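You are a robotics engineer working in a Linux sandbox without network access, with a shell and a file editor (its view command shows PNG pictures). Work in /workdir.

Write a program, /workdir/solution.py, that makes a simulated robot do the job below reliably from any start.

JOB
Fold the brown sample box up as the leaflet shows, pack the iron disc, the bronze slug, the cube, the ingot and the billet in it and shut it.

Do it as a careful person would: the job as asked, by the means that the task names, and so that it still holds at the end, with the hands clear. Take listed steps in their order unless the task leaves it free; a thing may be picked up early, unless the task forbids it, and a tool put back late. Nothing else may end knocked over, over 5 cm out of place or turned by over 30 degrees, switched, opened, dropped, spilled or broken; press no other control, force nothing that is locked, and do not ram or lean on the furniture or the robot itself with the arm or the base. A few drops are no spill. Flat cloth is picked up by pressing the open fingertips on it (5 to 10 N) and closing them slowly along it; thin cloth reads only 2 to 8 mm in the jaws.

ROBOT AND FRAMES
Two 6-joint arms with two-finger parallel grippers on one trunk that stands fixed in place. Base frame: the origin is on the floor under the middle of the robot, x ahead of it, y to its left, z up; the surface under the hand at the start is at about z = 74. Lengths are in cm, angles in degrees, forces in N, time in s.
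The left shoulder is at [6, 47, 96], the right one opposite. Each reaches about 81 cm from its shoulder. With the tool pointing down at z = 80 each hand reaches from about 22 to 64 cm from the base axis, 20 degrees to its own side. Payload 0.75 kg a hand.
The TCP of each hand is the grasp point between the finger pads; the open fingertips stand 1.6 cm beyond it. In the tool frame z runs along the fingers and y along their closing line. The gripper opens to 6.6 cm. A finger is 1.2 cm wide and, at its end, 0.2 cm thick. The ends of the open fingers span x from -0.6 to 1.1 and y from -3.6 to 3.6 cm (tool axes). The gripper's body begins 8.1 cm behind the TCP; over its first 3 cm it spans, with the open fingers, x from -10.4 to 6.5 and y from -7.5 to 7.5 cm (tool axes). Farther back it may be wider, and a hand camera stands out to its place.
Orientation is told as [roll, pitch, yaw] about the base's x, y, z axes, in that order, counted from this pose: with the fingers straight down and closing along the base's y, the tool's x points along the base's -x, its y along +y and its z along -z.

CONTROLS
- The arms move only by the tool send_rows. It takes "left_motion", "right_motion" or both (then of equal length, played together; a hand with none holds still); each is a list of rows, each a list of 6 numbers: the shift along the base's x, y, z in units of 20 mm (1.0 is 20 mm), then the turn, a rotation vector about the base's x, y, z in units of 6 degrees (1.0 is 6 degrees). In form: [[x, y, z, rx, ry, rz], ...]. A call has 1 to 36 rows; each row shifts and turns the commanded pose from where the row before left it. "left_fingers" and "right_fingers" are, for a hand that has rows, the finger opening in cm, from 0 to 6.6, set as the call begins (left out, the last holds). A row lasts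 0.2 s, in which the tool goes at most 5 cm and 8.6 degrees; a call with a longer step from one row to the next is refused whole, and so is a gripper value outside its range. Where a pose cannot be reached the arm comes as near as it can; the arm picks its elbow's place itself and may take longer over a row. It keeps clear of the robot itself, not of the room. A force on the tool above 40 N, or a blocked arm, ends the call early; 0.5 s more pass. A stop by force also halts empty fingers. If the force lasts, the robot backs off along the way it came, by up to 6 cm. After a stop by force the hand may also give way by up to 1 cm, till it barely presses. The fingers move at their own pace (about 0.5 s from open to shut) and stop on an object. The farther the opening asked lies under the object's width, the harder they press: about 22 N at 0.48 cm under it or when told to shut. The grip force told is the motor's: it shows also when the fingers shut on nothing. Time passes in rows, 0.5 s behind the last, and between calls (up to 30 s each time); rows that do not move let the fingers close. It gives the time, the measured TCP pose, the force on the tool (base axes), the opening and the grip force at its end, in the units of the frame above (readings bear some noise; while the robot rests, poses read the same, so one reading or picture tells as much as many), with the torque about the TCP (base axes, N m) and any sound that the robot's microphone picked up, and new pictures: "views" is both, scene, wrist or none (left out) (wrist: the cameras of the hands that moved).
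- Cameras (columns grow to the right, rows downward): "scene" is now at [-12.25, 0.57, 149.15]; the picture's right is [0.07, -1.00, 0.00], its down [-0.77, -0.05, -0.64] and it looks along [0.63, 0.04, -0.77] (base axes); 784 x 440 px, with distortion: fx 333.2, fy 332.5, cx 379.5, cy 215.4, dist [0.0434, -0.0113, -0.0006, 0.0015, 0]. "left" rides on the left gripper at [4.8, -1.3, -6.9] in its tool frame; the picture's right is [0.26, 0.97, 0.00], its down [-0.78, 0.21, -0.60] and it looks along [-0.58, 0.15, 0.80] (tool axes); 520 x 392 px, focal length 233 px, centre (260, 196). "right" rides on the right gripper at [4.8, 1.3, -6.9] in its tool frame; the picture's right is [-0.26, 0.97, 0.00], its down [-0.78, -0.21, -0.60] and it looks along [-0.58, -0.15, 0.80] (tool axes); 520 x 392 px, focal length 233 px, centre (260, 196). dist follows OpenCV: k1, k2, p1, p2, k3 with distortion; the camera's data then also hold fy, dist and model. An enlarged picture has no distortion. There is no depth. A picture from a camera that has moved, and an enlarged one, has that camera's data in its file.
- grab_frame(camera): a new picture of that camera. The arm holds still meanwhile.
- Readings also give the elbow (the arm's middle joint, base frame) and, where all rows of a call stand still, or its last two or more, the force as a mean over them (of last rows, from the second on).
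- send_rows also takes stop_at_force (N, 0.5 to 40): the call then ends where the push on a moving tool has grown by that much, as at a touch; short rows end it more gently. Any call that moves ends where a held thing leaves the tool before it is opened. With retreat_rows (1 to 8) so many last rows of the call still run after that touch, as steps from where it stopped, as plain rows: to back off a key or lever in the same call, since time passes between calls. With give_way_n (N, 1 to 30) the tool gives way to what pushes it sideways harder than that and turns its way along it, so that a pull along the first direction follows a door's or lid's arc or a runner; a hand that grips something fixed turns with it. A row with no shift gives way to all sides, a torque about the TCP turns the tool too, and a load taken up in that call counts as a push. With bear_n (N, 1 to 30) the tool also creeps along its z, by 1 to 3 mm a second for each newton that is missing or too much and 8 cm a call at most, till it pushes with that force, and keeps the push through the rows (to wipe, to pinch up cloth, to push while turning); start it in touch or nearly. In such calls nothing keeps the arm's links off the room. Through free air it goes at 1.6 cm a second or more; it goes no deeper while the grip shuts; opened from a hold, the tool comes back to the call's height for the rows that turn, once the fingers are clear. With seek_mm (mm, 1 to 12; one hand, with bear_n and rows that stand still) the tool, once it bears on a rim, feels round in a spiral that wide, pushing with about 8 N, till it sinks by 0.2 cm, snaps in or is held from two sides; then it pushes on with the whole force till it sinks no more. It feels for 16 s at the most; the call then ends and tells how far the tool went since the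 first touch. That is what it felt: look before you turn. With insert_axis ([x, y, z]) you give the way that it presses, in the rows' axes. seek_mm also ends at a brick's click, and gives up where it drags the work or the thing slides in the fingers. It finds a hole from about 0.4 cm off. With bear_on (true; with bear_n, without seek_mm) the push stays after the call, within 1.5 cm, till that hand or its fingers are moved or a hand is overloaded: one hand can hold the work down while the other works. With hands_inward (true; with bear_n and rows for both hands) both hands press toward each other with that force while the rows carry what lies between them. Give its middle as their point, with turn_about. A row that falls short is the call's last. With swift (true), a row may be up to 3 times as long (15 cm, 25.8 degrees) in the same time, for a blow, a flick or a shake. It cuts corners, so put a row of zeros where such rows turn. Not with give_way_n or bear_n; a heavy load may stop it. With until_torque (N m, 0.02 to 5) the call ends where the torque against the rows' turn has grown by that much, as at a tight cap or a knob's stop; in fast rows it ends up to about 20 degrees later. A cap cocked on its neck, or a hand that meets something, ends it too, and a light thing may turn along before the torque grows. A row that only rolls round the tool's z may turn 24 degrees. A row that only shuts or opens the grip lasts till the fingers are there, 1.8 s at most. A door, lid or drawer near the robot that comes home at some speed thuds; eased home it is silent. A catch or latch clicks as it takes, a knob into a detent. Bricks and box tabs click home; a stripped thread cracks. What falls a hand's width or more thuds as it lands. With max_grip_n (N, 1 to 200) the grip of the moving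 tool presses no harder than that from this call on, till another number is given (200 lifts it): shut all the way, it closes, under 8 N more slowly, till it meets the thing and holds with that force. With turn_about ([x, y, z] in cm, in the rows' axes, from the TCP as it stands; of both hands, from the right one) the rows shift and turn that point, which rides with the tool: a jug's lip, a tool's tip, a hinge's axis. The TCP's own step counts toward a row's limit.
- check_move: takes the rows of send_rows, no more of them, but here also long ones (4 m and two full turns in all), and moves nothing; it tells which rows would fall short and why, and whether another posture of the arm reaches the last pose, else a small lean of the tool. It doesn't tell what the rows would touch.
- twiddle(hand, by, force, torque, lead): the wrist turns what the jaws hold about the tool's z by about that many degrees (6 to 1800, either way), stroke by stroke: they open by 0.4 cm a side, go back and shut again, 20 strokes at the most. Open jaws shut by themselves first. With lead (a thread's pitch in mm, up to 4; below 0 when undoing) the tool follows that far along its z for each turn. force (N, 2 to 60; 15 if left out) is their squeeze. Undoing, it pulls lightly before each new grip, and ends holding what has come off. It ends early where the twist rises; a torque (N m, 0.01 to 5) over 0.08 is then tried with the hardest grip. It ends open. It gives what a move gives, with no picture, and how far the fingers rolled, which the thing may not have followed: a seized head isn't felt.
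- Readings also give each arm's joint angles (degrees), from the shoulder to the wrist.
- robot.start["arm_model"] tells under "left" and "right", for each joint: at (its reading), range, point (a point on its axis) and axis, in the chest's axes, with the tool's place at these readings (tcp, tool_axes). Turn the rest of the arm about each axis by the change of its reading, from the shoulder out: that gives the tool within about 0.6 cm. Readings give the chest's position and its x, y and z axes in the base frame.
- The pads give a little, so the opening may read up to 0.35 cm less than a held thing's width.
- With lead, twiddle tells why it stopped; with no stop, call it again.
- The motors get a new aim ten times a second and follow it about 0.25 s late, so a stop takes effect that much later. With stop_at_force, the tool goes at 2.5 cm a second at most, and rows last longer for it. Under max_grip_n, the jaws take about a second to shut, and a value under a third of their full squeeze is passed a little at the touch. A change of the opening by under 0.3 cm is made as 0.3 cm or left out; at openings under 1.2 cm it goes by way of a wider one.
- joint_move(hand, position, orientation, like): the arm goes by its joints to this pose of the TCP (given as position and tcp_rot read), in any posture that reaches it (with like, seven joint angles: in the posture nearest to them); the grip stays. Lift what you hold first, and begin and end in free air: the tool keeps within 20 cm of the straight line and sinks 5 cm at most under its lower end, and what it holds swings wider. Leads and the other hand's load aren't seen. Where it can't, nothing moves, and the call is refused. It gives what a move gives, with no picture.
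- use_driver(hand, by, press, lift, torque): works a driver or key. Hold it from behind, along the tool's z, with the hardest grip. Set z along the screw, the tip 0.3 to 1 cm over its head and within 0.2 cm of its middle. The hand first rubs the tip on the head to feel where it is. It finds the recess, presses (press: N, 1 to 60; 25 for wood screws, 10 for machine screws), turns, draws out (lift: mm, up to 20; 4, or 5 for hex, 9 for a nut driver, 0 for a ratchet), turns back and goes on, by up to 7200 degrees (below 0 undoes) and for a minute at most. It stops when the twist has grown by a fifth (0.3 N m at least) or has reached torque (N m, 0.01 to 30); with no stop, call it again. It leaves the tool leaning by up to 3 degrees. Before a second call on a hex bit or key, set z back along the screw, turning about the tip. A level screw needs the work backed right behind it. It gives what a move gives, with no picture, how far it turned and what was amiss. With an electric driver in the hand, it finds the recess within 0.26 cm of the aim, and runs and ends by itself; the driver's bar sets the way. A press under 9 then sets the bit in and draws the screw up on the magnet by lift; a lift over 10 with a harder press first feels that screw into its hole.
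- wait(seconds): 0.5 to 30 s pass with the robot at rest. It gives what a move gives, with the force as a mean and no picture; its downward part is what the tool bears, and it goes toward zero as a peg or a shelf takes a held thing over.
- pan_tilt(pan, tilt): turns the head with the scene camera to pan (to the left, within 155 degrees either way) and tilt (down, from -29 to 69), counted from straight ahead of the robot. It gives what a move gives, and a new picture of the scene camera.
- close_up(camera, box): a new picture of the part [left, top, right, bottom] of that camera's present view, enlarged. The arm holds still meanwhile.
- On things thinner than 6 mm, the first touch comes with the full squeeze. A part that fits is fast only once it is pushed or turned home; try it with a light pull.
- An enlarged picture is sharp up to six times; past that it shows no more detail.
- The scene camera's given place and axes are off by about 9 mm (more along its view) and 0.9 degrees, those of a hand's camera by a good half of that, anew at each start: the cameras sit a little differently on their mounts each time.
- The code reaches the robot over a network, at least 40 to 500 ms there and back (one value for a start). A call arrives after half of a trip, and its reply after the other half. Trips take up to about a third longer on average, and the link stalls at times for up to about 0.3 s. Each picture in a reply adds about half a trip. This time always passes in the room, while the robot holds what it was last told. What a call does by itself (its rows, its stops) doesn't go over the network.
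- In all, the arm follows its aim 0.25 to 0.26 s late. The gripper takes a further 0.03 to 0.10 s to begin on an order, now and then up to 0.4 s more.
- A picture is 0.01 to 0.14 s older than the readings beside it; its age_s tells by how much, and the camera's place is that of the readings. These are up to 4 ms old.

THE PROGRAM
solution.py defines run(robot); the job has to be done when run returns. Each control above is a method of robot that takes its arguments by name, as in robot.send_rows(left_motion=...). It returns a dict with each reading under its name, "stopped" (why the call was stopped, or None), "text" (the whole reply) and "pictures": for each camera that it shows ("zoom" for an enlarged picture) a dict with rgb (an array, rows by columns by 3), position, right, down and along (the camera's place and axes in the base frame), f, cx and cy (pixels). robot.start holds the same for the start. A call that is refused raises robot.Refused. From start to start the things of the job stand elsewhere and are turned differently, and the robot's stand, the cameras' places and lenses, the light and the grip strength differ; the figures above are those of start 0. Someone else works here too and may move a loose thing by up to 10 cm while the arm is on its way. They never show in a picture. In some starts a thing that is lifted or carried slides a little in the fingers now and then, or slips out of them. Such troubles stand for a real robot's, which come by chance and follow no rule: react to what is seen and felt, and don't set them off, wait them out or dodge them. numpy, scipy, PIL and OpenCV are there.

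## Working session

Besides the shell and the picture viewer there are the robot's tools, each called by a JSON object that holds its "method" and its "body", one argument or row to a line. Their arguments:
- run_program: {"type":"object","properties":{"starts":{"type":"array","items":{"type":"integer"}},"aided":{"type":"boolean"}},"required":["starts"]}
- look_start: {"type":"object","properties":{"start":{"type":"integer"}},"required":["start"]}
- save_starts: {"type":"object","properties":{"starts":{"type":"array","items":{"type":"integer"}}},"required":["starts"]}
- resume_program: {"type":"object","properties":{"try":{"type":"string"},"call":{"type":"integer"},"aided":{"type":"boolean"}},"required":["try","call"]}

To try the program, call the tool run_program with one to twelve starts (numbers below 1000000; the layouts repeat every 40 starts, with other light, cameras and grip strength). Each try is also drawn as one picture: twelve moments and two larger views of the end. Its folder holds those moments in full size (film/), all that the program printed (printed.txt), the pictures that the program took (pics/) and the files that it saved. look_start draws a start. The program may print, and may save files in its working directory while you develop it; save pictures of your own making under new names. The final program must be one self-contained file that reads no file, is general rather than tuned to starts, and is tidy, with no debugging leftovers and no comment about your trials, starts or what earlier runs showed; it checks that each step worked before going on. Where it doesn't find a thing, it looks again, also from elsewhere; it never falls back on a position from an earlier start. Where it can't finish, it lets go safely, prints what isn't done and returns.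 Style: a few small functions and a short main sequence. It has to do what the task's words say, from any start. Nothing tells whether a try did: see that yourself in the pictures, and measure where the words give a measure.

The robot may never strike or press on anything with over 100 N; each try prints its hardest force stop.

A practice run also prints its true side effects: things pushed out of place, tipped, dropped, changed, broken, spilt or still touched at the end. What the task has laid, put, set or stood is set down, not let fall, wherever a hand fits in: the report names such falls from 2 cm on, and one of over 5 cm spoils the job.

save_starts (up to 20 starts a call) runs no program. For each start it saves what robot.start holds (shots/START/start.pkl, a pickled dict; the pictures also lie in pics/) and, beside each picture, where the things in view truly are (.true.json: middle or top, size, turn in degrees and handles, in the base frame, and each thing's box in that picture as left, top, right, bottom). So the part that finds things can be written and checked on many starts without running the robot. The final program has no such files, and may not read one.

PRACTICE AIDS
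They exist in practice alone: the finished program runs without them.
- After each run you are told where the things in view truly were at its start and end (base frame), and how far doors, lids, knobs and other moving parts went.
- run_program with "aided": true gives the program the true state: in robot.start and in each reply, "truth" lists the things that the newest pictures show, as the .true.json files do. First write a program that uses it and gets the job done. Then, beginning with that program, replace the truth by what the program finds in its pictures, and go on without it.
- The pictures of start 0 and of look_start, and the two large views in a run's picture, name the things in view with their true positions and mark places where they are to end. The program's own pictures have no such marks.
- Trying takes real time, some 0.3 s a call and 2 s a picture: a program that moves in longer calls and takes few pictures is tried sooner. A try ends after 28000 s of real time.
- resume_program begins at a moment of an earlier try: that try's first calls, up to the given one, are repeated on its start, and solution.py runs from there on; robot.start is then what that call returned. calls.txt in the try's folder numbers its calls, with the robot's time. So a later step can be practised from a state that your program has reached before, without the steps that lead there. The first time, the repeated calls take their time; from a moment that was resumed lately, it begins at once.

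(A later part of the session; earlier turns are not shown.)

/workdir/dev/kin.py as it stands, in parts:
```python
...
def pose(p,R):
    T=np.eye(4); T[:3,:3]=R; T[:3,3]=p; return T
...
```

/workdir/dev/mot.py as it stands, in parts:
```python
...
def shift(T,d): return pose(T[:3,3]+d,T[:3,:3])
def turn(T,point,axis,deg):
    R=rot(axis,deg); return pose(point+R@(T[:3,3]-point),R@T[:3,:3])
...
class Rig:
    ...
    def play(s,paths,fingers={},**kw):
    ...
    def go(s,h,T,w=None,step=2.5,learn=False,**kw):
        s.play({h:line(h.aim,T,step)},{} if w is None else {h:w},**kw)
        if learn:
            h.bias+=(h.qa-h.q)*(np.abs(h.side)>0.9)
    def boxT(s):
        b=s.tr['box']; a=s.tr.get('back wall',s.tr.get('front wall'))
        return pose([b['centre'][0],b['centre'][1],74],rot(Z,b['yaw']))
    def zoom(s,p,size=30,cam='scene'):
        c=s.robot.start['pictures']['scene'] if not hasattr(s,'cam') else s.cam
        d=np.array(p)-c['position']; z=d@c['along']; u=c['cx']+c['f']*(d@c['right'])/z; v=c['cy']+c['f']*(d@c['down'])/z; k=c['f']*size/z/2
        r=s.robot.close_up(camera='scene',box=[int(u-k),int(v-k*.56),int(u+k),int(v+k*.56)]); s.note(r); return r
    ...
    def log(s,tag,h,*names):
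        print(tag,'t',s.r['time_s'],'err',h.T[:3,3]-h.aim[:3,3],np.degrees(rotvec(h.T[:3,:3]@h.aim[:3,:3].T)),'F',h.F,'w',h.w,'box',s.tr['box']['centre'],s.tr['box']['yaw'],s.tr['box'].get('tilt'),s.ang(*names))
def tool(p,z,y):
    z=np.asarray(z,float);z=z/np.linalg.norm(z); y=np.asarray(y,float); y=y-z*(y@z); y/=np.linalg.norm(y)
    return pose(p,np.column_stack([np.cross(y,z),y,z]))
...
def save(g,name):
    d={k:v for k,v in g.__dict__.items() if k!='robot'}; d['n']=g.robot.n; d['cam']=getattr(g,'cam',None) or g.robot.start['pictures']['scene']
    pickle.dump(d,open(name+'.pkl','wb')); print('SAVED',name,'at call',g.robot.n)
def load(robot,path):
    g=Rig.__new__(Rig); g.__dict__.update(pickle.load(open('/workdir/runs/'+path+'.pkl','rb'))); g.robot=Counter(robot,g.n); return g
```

```bash
cd /workdir && ls . dev runs && cat dev/kin.py dev/mot.py
```

```text
.:
dev
geo.py
mont.py
pics
rect.py
runs
shots
show_true.py
solution.py
start0

dev:
__pycache__
an1.py
an2.py
an3.py
an4.py
an5.py
cal.pkl
cal0.py
carve.npy
carve.py
kin.py
mot.py
plot.py
vis.py

runs:
002_start0
003_start0
004_start0
004_start5
005_start0
006_start0
006_start10
006_start4
007_start0
008_start0
009_start0
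010_start0
011_start0
012_start0
013_start0
import numpy as np
from scipy.spatial.transform import Rotation as Rot
DOWN = np.diag([-1.0, 1.0, -1.0])
JOINTS = [0, 1, 3, 4, 5, 6]
def rot(axis, deg):
    a=np.asarray(axis,float); a=a/np.linalg.norm(a); t=np.radians(deg)
    K=np.array([[0,-a[2],a[1]],[a[2],0,-a[0]],[-a[1],a[0],0]])
    return np.eye(3)+np.sin(t)*K+(1-np.cos(t))*K@K
def rotvec(R): return Rot.from_matrix(R).as_rotvec()
def pose(p,R):
    T=np.eye(4); T[:3,:3]=R; T[:3,3]=p; return T
def read_pose(r,h):
    return pose(r[h+'_position'],Rot.from_euler('xyz',r[h+'_tcp_rot'],degrees=True).as_matrix()@DOWN)
class Kin:
    def __init__(s,start,h):
        m=start['arm_model'][h]; c=np.array(start['chest position'])
        s.q0=np.array(m['at'])[JOINTS]; s.lim=np.array(m['range'])[JOINTS]
        s.pt=np.array(m['point'])[JOINTS]+c; s.ax=np.array(m['axis'])[JOINTS]
        s.ax/=np.linalg.norm(s.ax,axis=1)[:,None]
        s.T0=pose(np.array(m['tcp'])+c,Rot.from_matrix(np.array(m['tool_axes']).T).as_matrix())
    def fk(s,q,full=False):
        T=np.eye(4); P=[];A=[]
        for p,a,d in zip(s.pt,s.ax,q-s.q0):
            P.append(T[:3,:3]@p+T[:3,3]); A.append(T[:3,:3]@a)
            R=rot(a,d); T=T@pose(p-R@p,R)
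        T=T@s.T0
        if not full: return T
        P=np.array(P);A=np.array(A)
        return T,np.vstack([np.cross(A,T[:3,3]-P).T,A.T]),P
    def ik(s,T,q,n=30):
        q=np.array(q,float); W=np.array([1,1,1,20,20,20.])
        for i in range(n):
            C,J,_=s.fk(q,True)
            e=np.r_[T[:3,3]-C[:3,3],rotvec(T[:3,:3]@C[:3,:3].T)]*W
            if np.abs(e).max()<2e-3: break
            J=J*W[:,None]
            d=np.degrees(np.linalg.solve(J.T@J+0.3*np.eye(6),J.T@e))
            q=np.clip(q+d*min(1,25/np.abs(d).max()),s.lim[:,0],s.lim[:,1])
        return q,np.linalg.norm(e)
def interp(A,B,t):
    return pose(A[:3,3]+(B[:3,3]-A[:3,3])*t,Rot.from_rotvec(rotvec(B[:3,:3]@A[:3,:3].T)*t).as_matrix()@A[:3,:3])
def row(A,B):
    return np.r_[(B[:3,3]-A[:3,3])/2,np.degrees(rotvec(B[:3,:3]@A[:3,:3].T))/6].tolist()
import pickle
from kin import *
np.set_printoptions(precision=2,suppress=True,linewidth=170)
SLACK=np.array([.18,1.03,.5,.2,.3,.25])
X,Y,Z=np.eye(3)
def shift(T,d): return pose(T[:3,3]+d,T[:3,:3])
def turn(T,point,axis,deg):
    R=rot(axis,deg); return pose(point+R@(T[:3,3]-point),R@T[:3,:3])
def gap(A,B): return np.linalg.norm(A[:3,3]-B[:3,3]),np.degrees(np.linalg.norm(rotvec(A[:3,:3]@B[:3,:3].T)))
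def line(A,B,step=2.5):
    d,a=gap(A,B); n=max(1,int(np.ceil(max(d/step,a/min(6,4*step)))))
    return [interp(A,B,(i+1)/n) for i in range(n)]
class Hand:
    def __init__(s,r,h):
        s.h=h; s.offs=np.zeros(6); s.kin=Kin(r,h); s.q=s.kin.q0.copy(); s.read(r); s.cmd=s.T.copy(); s.bias=np.zeros(6); s.side=np.zeros(6); s.aim=s.T.copy(); s.qa=s.q.copy()
    def read(s,r):
        s.T=read_pose(r,s.h); s.q,_=s.kin.ik(s.T,np.array(r[s.h+'_joint angles'])[JOINTS]); s.q=s.q+s.offs; s.T=s.kin.fk(s.q); s.w=r[s.h+'_gripper_width']; s.F=np.array(r[s.h+'_ft_force'])
    def rows(s,path):
        out=[]
        for T in path:
            q,e=s.kin.ik(T,s.qa)
            if e>0.3: print('unreachable',s.h,T[:3,3],round(e,1),q)
            s.side=np.clip(s.side+(q-s.qa)/0.15,-1,1); s.qa=q; s.aim=T
            C=s.kin.fk(q-s.offs+s.bias+SLACK*s.side)
            out.append(row(s.cmd,C)); s.cmd=C
        return out
class Rig:
    def __init__(s,robot):
        s.robot=robot; s.r=robot.start; s.L=Hand(s.r,'left'); s.R=Hand(s.r,'right'); s.tr={}; s.note(s.r)
    def note(s,r):
        for t in r.get('truth',[]): s.tr[t['name'].replace('brown sample box','').strip() or 'box']=t
    def play(s,paths,fingers={},**kw):
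        rows={h:h.rows(p) for h,p in paths.items()}; n=max(map(len,rows.values()))
        for i in range(0,n,36):
            a={h.h+'_motion':(r+[[0]*6]*n)[i:min(n,i+36)] for h,r in rows.items()}
            a.update({h.h+'_fingers':float(w) for h,w in fingers.items()})
            s.r=s.robot.send_rows(**a,**kw); s.note(s.r)
            if s.r['stopped']: print('STOP',s.r['stopped'])
            if 'sound' in s.r['text'] or 'click' in s.r['text']: print([l for l in s.r['text'].split('\n') if 'sound' in l or 'click' in l])
        s.L.read(s.r); s.R.read(s.r)
    def go(s,h,T,w=None,step=2.5,learn=False,**kw):
        s.play({h:line(h.aim,T,step)},{} if w is None else {h:w},**kw)
        if learn:
            h.bias+=(h.qa-h.q)*(np.abs(h.side)>0.9)
    def boxT(s):
        b=s.tr['box']; a=s.tr.get('back wall',s.tr.get('front wall'))
        return pose([b['centre'][0],b['centre'][1],74],rot(Z,b['yaw']))
    def zoom(s,p,size=30,cam='scene'):
        c=s.robot.start['pictures']['scene'] if not hasattr(s,'cam') else s.cam
        d=np.array(p)-c['position']; z=d@c['along']; u=c['cx']+c['f']*(d@c['right'])/z; v=c['cy']+c['f']*(d@c['down'])/z; k=c['f']*size/z/2
        r=s.robot.close_up(camera='scene',box=[int(u-k),int(v-k*.56),int(u+k),int(v+k*.56)]); s.note(r); return r
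    def ang(s,*names): return {n:s.tr[n]['now'] for n in names if n in s.tr}
    def log(s,tag,h,*names):
        print(tag,'t',s.r['time_s'],'err',h.T[:3,3]-h.aim[:3,3],np.degrees(rotvec(h.T[:3,:3]@h.aim[:3,:3].T)),'F',h.F,'w',h.w,'box',s.tr['box']['centre'],s.tr['box']['yaw'],s.tr['box'].get('tilt'),s.ang(*names))
def tool(p,z,y):
    z=np.asarray(z,float);z=z/np.linalg.norm(z); y=np.asarray(y,float); y=y-z*(y@z); y/=np.linalg.norm(y)
    return pose(p,np.column_stack([np.cross(y,z),y,z]))
def tip_at(R,p,y=0):
    return pose(np.asarray(p,float)-R@np.array([.35,y,1.55]),R)
class Counter:
    def __init__(s,robot,n=0): s.__dict__.update(robot=robot,n=n,start=robot.start,Refused=robot.Refused)
    def __getattr__(s,k):
        f=getattr(s.robot,k)
        def call(**a):
            r=f(**a); s.n+=1; return r
        return call
def save(g,name):
    d={k:v for k,v in g.__dict__.items() if k!='robot'}; d['n']=g.robot.n; d['cam']=getattr(g,'cam',None) or g.robot.start['pictures']['scene']
    pickle.dump(d,open(name+'.pkl','wb')); print('SAVED',name,'at call',g.robot.n)
def load(robot,path):
    g=Rig.__new__(Rig); g.__dict__.update(pickle.load(open('/workdir/runs/'+path+'.pkl','rb'))); g.robot=Counter(robot,g.n); return g
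```

```bash
cd /workdir && cat dev/vis.py dev/cal0.py solution.py mont.py
```

```text
import cv2
from kin import *
CARD=0.27
def mirror(pts): return pts+[(-x,y) for x,y in pts[::-1]]
HALF=[(3.35,-17.55),(3.5,-17.87),(6.6,-17.87),(6.75,-17.55),(8.57,-17.55),(8.82,-13.34),(8.82,-12.68),(9.2,-12.68),(9.2,-7.85),(9.45,-7.85),(9.45,-13.62),(12.43,-13.62),(13.43,-11.65),(13.43,-7.85),(13.63,-7.85),(13.63,7.85),(13.43,7.85),(13.43,11.05),(12.43,13.0),(9.45,13.0),(9.45,7.85),(9.12,7.85),(9.12,12.65),(8.75,12.65),(8.75,13.25),(9.4,13.4),(10.2,14.0),(11.1,15.0),(12.35,17.25),(12.35,25.75),(8.75,27.15),(8.75,27.87),(8.2,27.87),(7.05,31.5)]
OUTLINE=np.array(mirror(HALF))
SLOTS=[np.array([(a,-7.68),(a,-7.25),(b,-7.25),(b,-7.68)]) for a,b in((3.15,6.87),(-6.87,-3.15))]
def cam_pose(c): return pose(c['position'],Rot.from_matrix(np.column_stack([c['right'],c['down'],c['along']])).as_matrix())
def project(c,C,P):
    Q=(P-C[:3,3])@C[:3,:3]; z=np.maximum(Q[...,2],1e-3); x=Q[...,0]/z; y=Q[...,1]/z
    if c.get('dist') is not None:
        k1,k2,p1,p2,k3=c['dist']; r=np.minimum(x*x+y*y,3); s=1+r*(k1+r*(k2+r*k3))
        x,y=x*s+2*p1*x*y+p2*(r+2*x*x),y*s+p1*(r+2*y*y)+2*p2*x*y
    return np.stack([c['cx']+c['f']*x,c['cy']+c.get('fy',c['f'])*y],-1)
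def apply(T,P): return np.asarray(P)@T[:3,:3].T+T[:3,3]
def nudge(T,v): return T@pose(v[:3],Rot.from_rotvec(np.radians(v[3:6])).as_matrix())
def sample(img,uv):
    sh=uv.shape[:-1]; m=uv.reshape(-1,sh[-1],2).astype(np.float32)
    return cv2.remap(img,m,None,cv2.INTER_LINEAR,borderMode=cv2.BORDER_REPLICATE).reshape(sh+img.shape[2:])
def flat_edges(step=0.35):
    P=[];N=[];I=[]
    for k,poly in enumerate([OUTLINE]+SLOTS):
        for i,(a,b) in enumerate(zip(poly,np.roll(poly,-1,0))):
            L=np.linalg.norm(b-a); d=(b-a)/L
            if L<.6 or (9.1<abs(a[0])<9.5 and abs(d[0])<.01): continue
            n=int(L/step)
            for t in (np.arange(n)+.5)/n:
                if min(t,1-t)*L>.15: P.append(np.r_[a+(b-a)*t,CARD]); N.append([d[1],-d[0],0]); I.append(k*100+i)
    return np.array(P),np.array(N),np.array(I)
def fit_flat(c,C,ranges=(30,16,8,4,3),dbg=None):
    """C: camera pose in the box frame"""
    P0,N0,I0=flat_edges(); rgb=c['rgb'].astype(np.float32); h,w=rgb.shape[:2]
    red=cv2.GaussianBlur(rgb[...,0],(0,0),.7)
    dark=cv2.morphologyEx((rgb.max(2)<55).astype(np.uint8),cv2.MORPH_OPEN,np.ones((7,7)))
    dark=cv2.dilate(dark,np.ones((9,9))).astype(np.float32)
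    C0=C.copy(); x=np.zeros(6)
    for r in ranges:
        C=nudge(C0,x); uv=project(c,C,P0); z=(P0-C[:3,3])@C[:3,2]
        ok=(z>3)&(uv[:,0]>3)&(uv[:,0]<w-4)&(uv[:,1]>3)&(uv[:,1]<h-4)
        if r>5: ok&=I0<100
        P,N,uv,I=P0[ok],N0[ok],uv[ok],I0[ok]
        if len(P)<20: return None
        t=project(c,C,P+np.cross(N,[0,0,.05]))-uv; n=np.c_[t[:,1],-t[:,0]]; n/=np.linalg.norm(n,axis=1)[:,None]
        n*=np.sign(((project(c,C,P+.05*N)-uv)*n).sum(1))[:,None]
        s=np.arange(-r,r+.1,.5); pts=uv[:,None]+s[None,:,None]*n[:,None]
        pr=sample(red,pts); g=(pr[:,:-2]-pr[:,2:])*(sample(dark,pts)[:,1:-1]<.1)
        k=np.clip(g.argmax(1),1,g.shape[1]-2); i=np.arange(len(k)); a,b,cc=g[i,k-1],g[i,k],g[i,k+1]
        off=s[k+1]+.25*np.clip((a-cc)/np.minimum(a-2*b+cc,-1e-3),-1,1); good=(b>8)&(a>0)&(cc>0)
        tgt=uv+off[:,None]*n; P,n,tgt,I=P[good],n[good],tgt[good],I[good]
        f=lambda x:((project(c,nudge(C0,x),P)-tgt)*n).sum(1)
        for it in range(8):
            e=f(x); J=np.array([(f(x+d*1e-3)-e)/1e-3 for d in np.eye(6)]).T
            wt=1/(1+(e/max(.5,r/2*.6**it))**2); H=J.T@(J*wt[:,None])+np.eye(6)*.05
            x=x-np.linalg.solve(H,J.T@(wt*e)+.05*x)
    C=nudge(C0,x); e=f(x)
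    if dbg is not None:
        im=c['rgb'][...,::-1].copy()
        for p,ee in zip(project(c,C,P),e): cv2.circle(im,tuple(np.round(p).astype(int).tolist()),1,(255,0,0) if abs(ee)<1 else (0,0,255),-1)
        dbg.append(im)
    return C,np.linalg.inv(H),(np.abs(e)<1).sum(),np.median(np.abs(e)),e,I,P
from mot import *
from vis import *
from scipy.optimize import least_squares
def calibrate(g,h,B,poses):
    L=[]
    for T in poses:
        g.go(h,T,views='wrist'); c=g.r['pictures'][h.h]; C0=np.linalg.inv(B)@cam_pose(c); best=None
        for d in ([0,0],[3,0],[-3,0],[0,3],[0,-3]):
            f=fit_flat(c,nudge(C0,np.r_[0,0,0,d,0]))
            if f and (best is None or f[2]>best[2]): best=f
        print('view',best[2:4])
        L.append((h.q-h.offs,B@best[0],np.linalg.inv(read_pose(g.r,h.h))@cam_pose(c)))
    def res(x):
        o=[]
        for q,C,M in L:
            Tm=h.kin.fk(q+x[:6]); Tt=C@np.linalg.inv(nudge(M,x[6:12]))
            o.append(np.r_[Tt[:3,3]-Tm[:3,3],np.degrees(rotvec(Tt[:3,:3]@Tm[:3,:3].T))*.3])
        return np.r_[np.ravel(o),x*np.r_[[.04]*6,[.2]*3,[.15]*3]]
    s=least_squares(res,np.zeros(12)); print(h.h,s.x,s.fun[:-12].std())
    h.offs=s.x[:6]; h.mount=nudge(L[0][2],s.x[6:]); h.qa=h.qa+h.offs; h.aim=h.kin.fk(h.qa)
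import sys; sys.path.insert(0,'/workdir/dev')
from cal0 import *
def run(robot):
    g=load(robot,'012_start0/hold'); R=g.R; L=g.L
    W=lambda *p:(B@np.r_[p,1])[:3]
    N=('inner wall','wall top','front wall')
    B=g.boxT(); ori=lambda tilt:rot(B[:3,0],tilt)@tool([0,0,0],-Z,-B[:3,1])[:3,:3]
    Rl=ori(40)
    for k in range(2):
        g.go(L,tip_at(Rl,W(0,-19,3),3.3),w=6.6,learn=True)
        g.go(L,tip_at(Rl,W(0,-18.5,1),3.3),learn=True,step=1)
        g.go(L,tip_at(Rl,W(0,-18.5,-.1),3.3),step=.4)
        g.go(L,tip_at(Rl,W(0,-17.1,-.1),3.3),step=.4); g.log('push',L,*N)
        g.go(L,L.aim,w=4.5)
        g.zoom(W(0,-13,2)); g.log(f'close',L,*N)
        if g.tr['front wall']['now']>4: break
    def hinge(a,r): return W(0,-8.16-r*np.cos(np.radians(a)),r*np.sin(np.radians(a)))
    g.go(L,tip_at(Rl,hinge(12,6),3.3),w=6.6,step=.5);g.zoom(W(0,-13,2)); g.log(f'under',L,*N)
    g.go(L,tip_at(Rl,hinge(10,3.5),3.3),w=6.6,step=.5);g.zoom(W(0,-13,2)); g.log(f'under',L,*N)
    for a in (30,50,70,90):
        g.go(L,tip_at(Rl,hinge(a,3.5),3.3),step=.5);g.zoom(W(0,-13,2)); g.log(f'a {a}',L,*N)
        g.go(L,tip_at(Rl,hinge(10,4),3.3),step=.5);g.zoom(W(0,-13,2)); g.log(f'  back',L,*N)
import sys
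from PIL import Image
def mont(files,out,cols=2,scale=1):
    ims=[Image.open(f).convert('RGB') for f in files]
    ims=[i.resize((int(i.width*scale),int(i.height*scale)),Image.LANCZOS) for i in ims]
    w=max(i.width for i in ims);h=max(i.height for i in ims)
    W=Image.new('RGB',(w*cols,h*((len(ims)+cols-1)//cols)))
    for k,i in enumerate(ims): W.paste(i,((k%cols)*w,(k//cols)*h))
    W.save(out)
if __name__=='__main__':
    mont(sys.argv[4:],sys.argv[1],int(sys.argv[2]),float(sys.argv[3]))
```

View /workdir/start0/pics/000_scene.png

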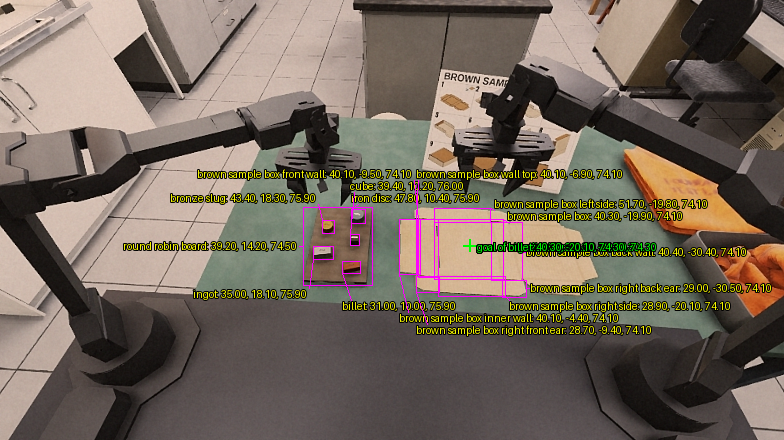

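```bash
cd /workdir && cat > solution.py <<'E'
import sys; sys.path.insert(0,'/workdir/dev')
from cal0 import *
def run(robot):
    g=load(robot,'012_start0/cal'); R=g.R; L=g.L
    W=lambda *p:(B@np.r_[p,1])[:3]
    N=('left side','left back ear')
    B=g.boxT(); s=-1; y=9.8
    def P(x,z,tilt,w):   # inner finger's inner face at x
        Rm=rot(B[:3,1],-s*tilt)@tool([0,0,0],-Z,-B[:3,0])[:3,:3]
        return pose(W(s*x,y,z)-Rm@np.array([.35,-w/2,1.7]),Rm)
    g.go(R,P(9.3,6,0,5),w=5,learn=True)
    g.go(R,P(9.3,1.5,0,5),learn=True,step=1)
    g.go(R,P(9.38,.6,0,5),learn=True,step=.5,views='wrist');g.log('above',R,*N)
    g.go(R,P(9.38,-.7,0,5),step=.3,views='wrist');g.zoom(W(s*10,y,1),16);g.log('press',R,*N)
    g.go(R,P(9.38,-.7,0,4),w=3.4,step=.15,views='wrist');g.zoom(W(s*10,y,1),16);g.log('close',R,*N);print(g.r['right_finger_force'])
    T=P(9.38,-.2,0,4)
    for a in (0,8,16,30,45):
        g.go(R,turn(T,W(s*9.15,y,0),B[:3,1],-s*a),step=.8,views='wrist');g.zoom(W(s*10,y,1),16);g.log(f'a{a}',R,*N)
    g.go(R,R.aim,w=5.5);g.go(R,shift(R.aim,-6*R.aim[:3,2]));g.zoom(W(s*10,y,1),16);g.log(f'free',R,*N)
E
```

```text
(no output)
```

{"method": "resume_program", "body": {
  "try": "012_start0",
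  "call": 8,
  "aided": true
}}

```text
start 0: the program crashed; ended at 40 s after 16 calls; force stops 0; side effects: sample box left back ear is still touched; picture: runs/014_start0/film.png
truly, at the start (base frame, cm): brown sample box middle [40.3, -19.9, 74.1], turned -179.0 degrees; iron disc middle [47.8, 10.4, 75.9], turned -101.0 degrees; brown sample box inside top [40.3, -20.1, 74.3], turned -179.0 degrees; bronze slug middle [43.4, 18.3, 75.9], turned -94.0 degrees; cube middle [39.4, 10.2, 76.0], turned -87.0 degrees; ingot middle [35.0, 18.1, 75.9], turned -80.0 degrees; billet middle [31.0, 10.0, 75.9], turned -73.0 degrees; round robin board middle [39.2, 14.2, 74.5], turned -89.0 degrees; brown sample box inner wall middle [40.1, -4.4, 74.1], turned to 0.0 degrees (shut 90.0, open 0.0); brown sample box right side middle [28.9, -20.1, 74.1], turned to 0.0 degrees (shut 90.0, open 0.0); brown sample box right front ear middle [28.7, -9.4, 74.1], turned to -0.0 degrees (shut 90.0, open 0.0); brown sample box wall top middle [40.1, -6.9, 74.1], turned to -0.0 degrees (shut 90.0, open 0.0); brown sample box front wall middle [40.1, -9.5, 74.1], turned to -0.0 degrees (shut 90.0, open 0.0); brown sample box right back ear middle [29.0, -30.5, 74.1], turned to 0.0 degrees (shut 90.0, open 0.0); brown sample box back wall middle [40.4, -30.4, 74.1], turned to -0.0 degrees (shut 90.0, open 0.0); brown sample box left side middle [51.7, -19.8, 74.1], turned to 0.0 degrees (shut 90.0, open 0.0)
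truly, at the end (base frame, cm): brown sample box middle [40.8, -20.3, 74.2], turned 180.0 degrees; iron disc middle [47.8, 10.4, 75.9], turned -101.0 degrees; brown sample box inside top [40.8, -20.5, 74.3], turned 180.0 degrees; bronze slug middle [43.4, 18.3, 75.9], turned -94.0 degrees; cube middle [39.4, 10.2, 76.0], turned -87.0 degrees; ingot middle [35.0, 18.1, 75.9], turned -80.0 degrees; billet middle [31.0, 10.0, 75.9], turned -73.0 degrees; brown sample box left back ear middle [51.9, -30.7, 75.2], turned to -1.7 degrees (shut 90.0, open 0.0); brown sample box left side middle [51.9, -20.3, 75.3], turned to 29.0 degrees (shut 90.0, open 0.0); brown sample box back wall middle [40.8, -30.7, 74.2], turned to 0.0 degrees (shut 90.0, open 0.0); brown sample box left lid wing middle [51.2, -40.9, 74.2], turned to 0.0 degrees (shut 90.0, open 0.0); brown sample box inner wall middle [40.8, -4.7, 74.2], turned to -0.0 degrees (shut 90.0, open 0.0); brown sample box lid middle [40.8, -40.6, 74.2], turned to -0.0 degrees (shut 90.0, open 0.0); brown sample box wall top middle [40.8, -7.3, 74.2], turned to -0.0 degrees (shut 90.0, open 0.0); brown sample box front wall middle [40.8, -9.9, 74.2], turned to 0.0 degrees (shut 90.0, open 0.0); brown sample box right front ear middle [29.4, -9.6, 74.2], turned to 0.0 degrees (shut 90.0, open 0.0)
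truly, parts that move: brown sample box inner wall turns from 90 (shut) to 0 (open) degrees: 0 at the start, 0 to 0 on the way, -0 at the end; brown sample box right side turns from 90 (shut) to 0 (open) degrees: 0 at the start, 0 to 0 on the way, 0 at the end; brown sample box right front ear turns from 90 (shut) to 0 (open) degrees: -0 at the start, -0 to -0 on the way, 0 at the end; brown sample box wall top turns from 90 (shut) to 0 (open) degrees: -0 at the start, -0 to -0 on the way, -0 at the end; brown sample box front wall turns from 90 (shut) to 0 (open) degrees: -0 at the start, -0 to -0 on the way, 0 at the end; brown sample box right back ear turns from 90 (shut) to 0 (open) degrees: 0 at the start, 0 to 0 on the way, 0 at the end; brown sample box back wall turns from 90 (shut) to 0 (open) degrees: -0 at the start, -0 to -0 on the way, 0 at the end; brown sample box left side turns from 90 (shut) to 0 (open) degrees: 0 at the start, -0.1 to 29 on the way, 29 at the end
6 err [0.16 0.03 0.67] [ 0.36 -0.25 -0.05] F [-7.8 -2.9 11.6] w 5.09 box [40.4, -19.9, 74.2] -179.0 0 {'left side': 0.0, 'left back ear': -0.0}
close t 32.9 err [0.54 0.06 0.72] [ 0.64 -0.86  0.01] F [7.3 3.1 1.3] w 3.84 box [40.8, -20.0, 74.2] -179.0 0 {'left side': 0.8, 'left back ear': -0.1}
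21.4
a0 t 34.0 err [ 0.21 -0.02  0.19] [ 0.53 -0.25 -0.19] F [ 5.6  1.2 -2.6] w 3.84 box [40.4, -20.0, 74.2] -179.0 0 {'left side': -0.1, 'left back ear': 0.1}
a8 t 35.6 err [ 0.24 -0.07  0.18] [ 0.28  0.13 -0.25] F [4.8 2.4 0.2] w 3.84 box [40.5, -20.1, 74.2] -179.0 0 {'left side': 7.6, 'left back ear': -0.5}
a16 t 37.2 err [ 0.25 -0.22  0.16] [-0.16 -0.1  -0.77] F [ 5.2  3.5 -1.8] w 3.84 box [40.6, -20.2, 74.2] -179.0 0 {'left side': 15.6, 'left back ear': -1.0}
a30 t 39.2 err [ 0.38 -0.47  0.14] [-0.24 -0.23 -1.77] F [ 4.9  2.4 -2.5] w 3.84 box [40.8, -20.3, 74.2] 180.0 0 {'left side': 29.0, 'left back ear': -1.7}
unreachable right [ 50.67 -29.87  76.46] 4.2 [ 26.58  32.42 113.73 -75.61  13.98 175.  ]
unreachable right [ 50.54 -29.87  76.5 ] 10.7 [ 27.25  32.36 115.69 -93.75  15.02 175.  ]
unreachable right [ 50.41 -29.88  76.55] 16.0 [  27.93   32.47  117.56 -108.51   17.41  175.  ]
unreachable right [ 50.27 -29.88  76.59] 20.0 [  28.63   32.78  119.31 -119.25   20.75  175.  ]
unreachable right [ 50.14 -29.88  76.64] 22.8 [  29.33   33.27  120.92 -126.76   24.68  175.  ]
Traceback (most recent call last):
  File "solution.py", line 18, in run
    g.go(R,turn(T,W(s*9.15,y,0),B[:3,1],-s*a),step=.8,views='wrist');g.zoom(W(s*10,y,1),16);g.log(f'a{a}',R,*N)
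    ~~~~^^^^^^^^^^^^^^^^^^^^^^^^^^^^^^^^^^^^^^^^^^^^^^^^^^^^^^^^^^^^
  File "/workdir/dev/mot.py", line 42, in go
    s.play({h:line(h.aim,T,step)},{} if w is None else {h:w},**kw)
    ~~~~~~^^^^^^^^^^^^^^^^^^^^^^^^^^^^^^^^^^^^^^^^^^^^^^^^^^^^^^^^
  File "/workdir/dev/mot.py", line 37, in play
    s.r=s.robot.send_rows(**a,**kw); s.note(s.r)
        ~~~~~~~~~~~~~~~~~^^^^^^^^^^
  File "/workdir/dev/mot.py", line 65, in call
    r=f(**a); s.n+=1; return r
Refused: row 1 steps farther than a row can; nothing moved
```

```bash
cd /workdir && ls runs/014_start0/pics | head -40; python mont.py pics/m.png 3 0.6 $(ls runs/014_start0/pics/*zoom*.png | tail -6)
```

```text
012_left.json
012_left.png
016_right.json
016_right.png
017_right.json
017_right.png
018_zoom.json
018_zoom.png
019_right.json
019_right.png
021_zoom.json
021_zoom.png
022_right.json
022_right.png
023_zoom.json
023_zoom.png
024_right.json
024_right.png
025_zoom.json
025_zoom.png
026_right.json
026_right.png
027_zoom.json
027_zoom.png
028_right.json
028_right.png
030_zoom.json
030_zoom.png
```

View /workdir/pics/m.png

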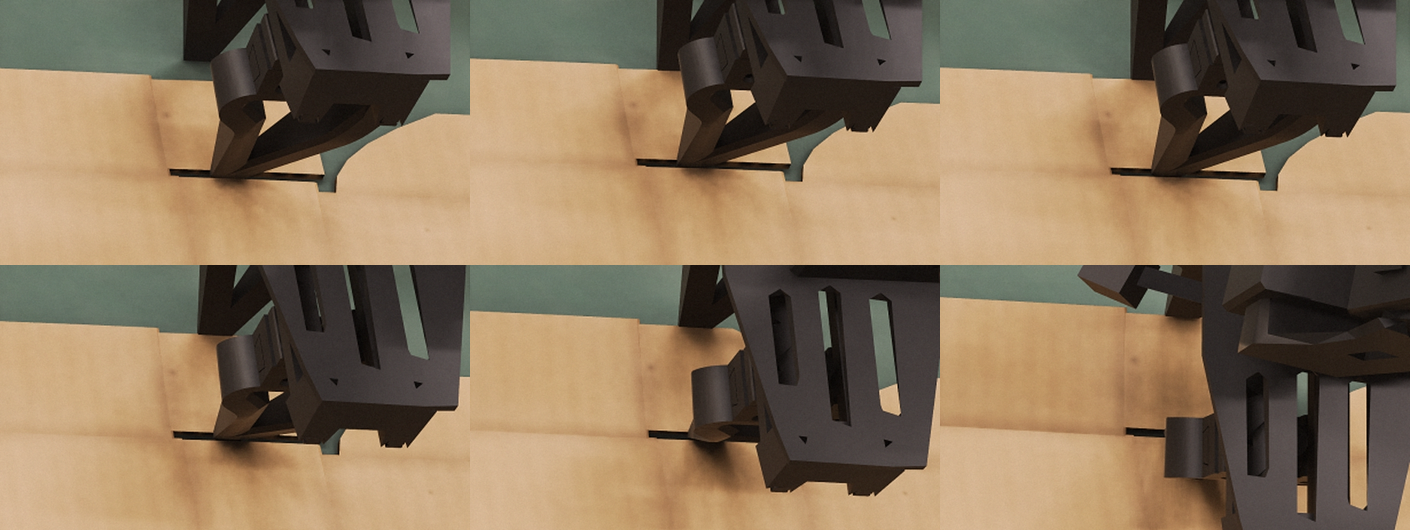

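```bash
cd /workdir
cat > solution.py <<'E'
import sys; sys.path.insert(0,'/workdir/dev')
from cal0 import *
def run(robot):
    g=load(robot,'012_start0/cal'); R=g.R; L=g.L
    W=lambda *p:(B@np.r_[p,1])[:3]
    N=('right side','right back ear')
    B=g.boxT(); s=1; y=9.8
    def P(x,z,tilt,w):   # inner finger's inner face at x
        Rm=rot(B[:3,1],-s*tilt)@tool([0,0,0],-Z,-B[:3,0])[:3,:3]
        return pose(W(s*x,y,z)-Rm@np.array([.35,s*w/2,1.7]),Rm)
    g.go(R,P(9.3,6,0,5),w=5,learn=True)
    g.go(R,P(9.3,1.5,0,5),learn=True,step=1)
    g.go(R,P(9.38,.6,0,5),learn=True,step=.5);g.log('above',R,*N)
    g.go(R,P(9.38,-.7,0,5),step=.3);g.zoom(W(s*10,y,1),16);g.log('press',R,*N)
    g.go(R,P(9.38,-.7,0,4),w=3.4,step=.15);g.zoom(W(s*10,y,1),16);g.log('close',R,*N)
    T=P(9.38,-.2,0,4)
    for a in (0,15,30,45):
        g.go(R,turn(T,W(s*9.15,y,0),B[:3,1],-s*a),step=.8);g.zoom(W(s*10,y,1),16);g.log(f'a{a}',R,*N)
    g.go(R,R.aim,w=5.5);g.go(R,shift(R.aim,-3*R.aim[:3,2]+Z));g.zoom(W(s*10,y,1),16);g.log(f'free',R,*N)
    g.go(R,P(9.3,8,0,5))
    for i in range(3):
        g.robot.wait(seconds=10);g.zoom(W(s*10,y,1),16);g.log(f'wait',R,*N)
    save(g,'up')
E
```

```text
(no output)
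```

{"method": "resume_program", "body": {
  "try": "012_start0",
  "call": 8,
  "aided": true
}}

```text
start 0: the program ran to its end; ended at 82 s after 25 calls; force stops 0; side effects: none; picture: runs/015_start0/film.png
truly, at the start (base frame, cm): brown sample box middle [40.3, -19.9, 74.1], turned -179.0 degrees; iron disc middle [47.8, 10.4, 75.9], turned -101.0 degrees; brown sample box inside top [40.3, -20.1, 74.3], turned -179.0 degrees; bronze slug middle [43.4, 18.3, 75.9], turned -94.0 degrees; cube middle [39.4, 10.2, 76.0], turned -87.0 degrees; ingot middle [35.0, 18.1, 75.9], turned -80.0 degrees; billet middle [31.0, 10.0, 75.9], turned -73.0 degrees; round robin board middle [39.2, 14.2, 74.5], turned -89.0 degrees; brown sample box inner wall middle [40.1, -4.4, 74.1], turned to 0.0 degrees (shut 90.0, open 0.0); brown sample box right side middle [28.9, -20.1, 74.1], turned to 0.0 degrees (shut 90.0, open 0.0); brown sample box right front ear middle [28.7, -9.4, 74.1], turned to -0.0 degrees (shut 90.0, open 0.0); brown sample box wall top middle [40.1, -6.9, 74.1], turned to -0.0 degrees (shut 90.0, open 0.0); brown sample box front wall middle [40.1, -9.5, 74.1], turned to -0.0 degrees (shut 90.0, open 0.0); brown sample box right back ear middle [29.0, -30.5, 74.1], turned to 0.0 degrees (shut 90.0, open 0.0); brown sample box back wall middle [40.4, -30.4, 74.1], turned to -0.0 degrees (shut 90.0, open 0.0); brown sample box left side middle [51.7, -19.8, 74.1], turned to 0.0 degrees (shut 90.0, open 0.0)
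truly, at the end (base frame, cm): brown sample box middle [42.3, -19.2, 74.2], turned -176.0 degrees; iron disc middle [47.8, 10.4, 75.9], turned -101.0 degrees; brown sample box inside top [42.4, -19.4, 74.3], turned -176.0 degrees; bronze slug middle [43.4, 18.3, 75.9], turned -94.0 degrees; cube middle [39.4, 10.2, 76.0], turned -87.0 degrees; ingot middle [35.0, 18.1, 75.9], turned -80.0 degrees; billet middle [31.0, 10.0, 75.9], turned -73.0 degrees; brown sample box right back ear middle [31.9, -30.4, 74.9], turned to 1.1 degrees (shut 90.0, open 0.0); brown sample box right side middle [31.1, -20.1, 74.9], turned to 18.2 degrees (shut 90.0, open 0.0); brown sample box right lid wing middle [33.5, -40.5, 74.2], turned to 0.1 degrees (shut 90.0, open 0.0); brown sample box inner wall middle [41.2, -3.7, 74.2], turned to -0.0 degrees (shut 90.0, open 0.0); brown sample box wall top middle [41.4, -6.2, 74.2], turned to -0.0 degrees (shut 90.0, open 0.0); brown sample box front wall middle [41.6, -8.8, 74.2], turned to 0.5 degrees (shut 90.0, open 0.0); brown sample box back wall middle [43.1, -29.6, 74.2], turned to -0.5 degrees (shut 90.0, open 0.0); brown sample box right front ear middle [30.3, -9.4, 74.8], turned to -0.1 degrees (shut 90.0, open 0.0); brown sample box lid middle [43.9, -39.5, 74.2], turned to 0.4 degrees (shut 90.0, open 0.0)
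truly, parts that move: brown sample box inner wall turns from 90 (shut) to 0 (open) degrees: 0 at the start, 0 to 0 on the way, -0 at the end; brown sample box right side turns from 90 (shut) to 0 (open) degrees: 0 at the start, 0 to 42.8 on the way, 18.2 at the end; brown sample box right front ear turns from 90 (shut) to 0 (open) degrees: -0 at the start, -0.1 to -0 on the way, -0.1 at the end; brown sample box wall top turns from 90 (shut) to 0 (open) degrees: -0 at the start, -0 to -0 on the way, -0 at the end; brown sample box front wall turns from 90 (shut) to 0 (open) degrees: -0 at the start, -0 to 0.5 on the way, 0.5 at the end; brown sample box right back ear turns from 90 (shut) to 0 (open) degrees: 0 at the start, -1.6 to 1.1 on the way, 1.1 at the end; brown sample box back wall turns from 90 (shut) to 0 (open) degrees: -0 at the start, -1.5 to -0 on the way, -0.5 at the end; brown sample box left side turns from 90 (shut) to 0 (open) degrees: 0 at the start, 0 to 0 on the way, 0 at the end
above t 28.7 err [ 0.11 -0.38 -0.08] [-0.94 -0.57  1.17] F [0.  0.3 1.7] w 5.02 box [40.3, -19.9, 74.1] -179.0 0 {'right side': 0.0, 'right back ear': 0.0}
press t 30.4 err [ 0.38 -0.25  0.89] [-0.36 -1.31  1.64] F [-9.  -7.8 32.9] w 4.79 box [40.6, -19.7, 74.2] -179.0 0 {'right side': 0.0, 'right back ear': 0.0}
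close t 32.6 err [ 0.29 -0.04  0.69] [-0.52 -1.03  2.55] F [-12.2  -4.1  27.9] w 3.88 box [40.6, -19.3, 74.2] -178.0 0 {'right side': 0.1, 'right back ear': -0.1}
a0 t 33.7 err [ 0.6  -0.18  0.24] [-0.59 -0.93  2.36] F [ 0.1 -0.3 -2.8] w 3.88 box [41.0, -19.5, 74.2] -178.0 0 {'right side': 0.2, 'right back ear': -0.1}
a15 t 35.6 err [ 0.59 -0.24  0.12] [ 0.23 -1.18  2.41] F [-5.7 -1.7  5.7] w 3.84 box [40.9, -19.4, 74.2] -178.0 0 {'right side': 13.8, 'right back ear': -0.7}
a30 t 37.7 err [ 0.6  -0.29  0.08] [ 1.06 -1.31  2.18] F [-4.2 -0.5  9.8] w 3.84 box [40.9, -19.3, 74.2] -178.0 0 {'right side': 28.2, 'right back ear': -1.1}
a45 t 39.6 err [ 0.57 -0.31  0.13] [ 1.82 -1.34  1.2 ] F [-2.8 -1.7 13.4] w 3.84 box [40.9, -19.3, 74.2] -178.0 0 {'right side': 42.8, 'right back ear': -1.6}
free t 46.5 err [ 0.29 -0.61 -0.59] [ 1.21 -0.7   1.96] F [-0.9 -0.1 -4.2] w 5.55 box [42.3, -19.2, 74.2] -176.0 0 {'right side': 18.2, 'right back ear': 1.1}
wait t 49.1 err [ 0.61 -0.13  0.29] [-0.4  -0.68  2.25] F [ 3.5  2.  -1.4] w 5.55 box [42.3, -19.2, 74.2] -176.0 0 {'right side': 18.2, 'right back ear': 1.1}
wait t 49.1 err [ 0.61 -0.13  0.29] [-0.4  -0.68  2.25] F [ 3.5  2.  -1.4] w 5.55 box [42.3, -19.2, 74.2] -176.0 0 {'right side': 18.2, 'right back ear': 1.1}
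wait t 49.1 err [ 0.61 -0.13  0.29] [-0.4  -0.68  2.25] F [ 3.5  2.  -1.4] w 5.55 box [42.3, -19.2, 74.2] -176.0 0 {'right side': 18.2, 'right back ear': 1.1}
SAVED up at call 33
```

```bash
cd /workdir && tail -22 runs/015_start0/calls.txt | cut -c1-150; cat > solution.py <<'E'
import sys; sys.path.insert(0,'/workdir/dev')
from cal0 import *
def run(robot):
    g=load(robot,'015_start0/up'); R=g.R; L=g.L
    W=lambda *p:(B@np.r_[p,1])[:3]
    N=('right side',)
    B=g.boxT(); s=1; y=0
    def C(a,r):
        Rm=rot(B[:3,1],s*(90-a))@tool([0,0,0],-Z,-B[:3,0])[:3,:3]
        return pose(W(s*9.15,y,.14)-Rm@np.array([.35,0,1.7+r]),Rm)
    def look(t): g.zoom(W(s*10,y,1),20);g.log(t,R,*N)
    g.go(R,C(55,9),w=6,learn=True)
    g.go(R,C(55,3),step=1);look('in')
    g.go(R,C(55,3),w=0);look('shut')
    a0=55
    for a in (60,75,90,105,120,135):
        B=g.boxT()
        g.go(R,C(a0,1.5),w=1.3,step=1);g.go(R,R.aim,w=0)
        g.play({R:[C(b,1.5) for b in np.linspace(a0,a,10)]});look(f'a{a}')
        g.play({R:[C(b,1.5) for b in np.linspace(a,a-28,10)]});look(f'  back')
        g.go(R,C(a-28,2),w=4);look('  free');a0=g.tr['right side']['now'];a0=max(a0,50)
    save(g,'up')
E
```

```text
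12 30.4 s send_rows
13 30.5 s close_up
14 32.6 s send_rows
15 32.8 s close_up
16 33.7 s send_rows
17 33.9 s close_up
18 35.6 s send_rows
19 35.8 s close_up
20 37.7 s send_rows
21 37.8 s close_up
22 39.6 s send_rows
23 39.7 s close_up
24 45.5 s send_rows
25 46.5 s send_rows
26 46.7 s close_up
27 49.1 s send_rows
28 59.7 s wait
29 59.9 s close_up
30 70.8 s wait
31 70.9 s close_up
32 81.7 s wait
33 81.8 s close_up
```

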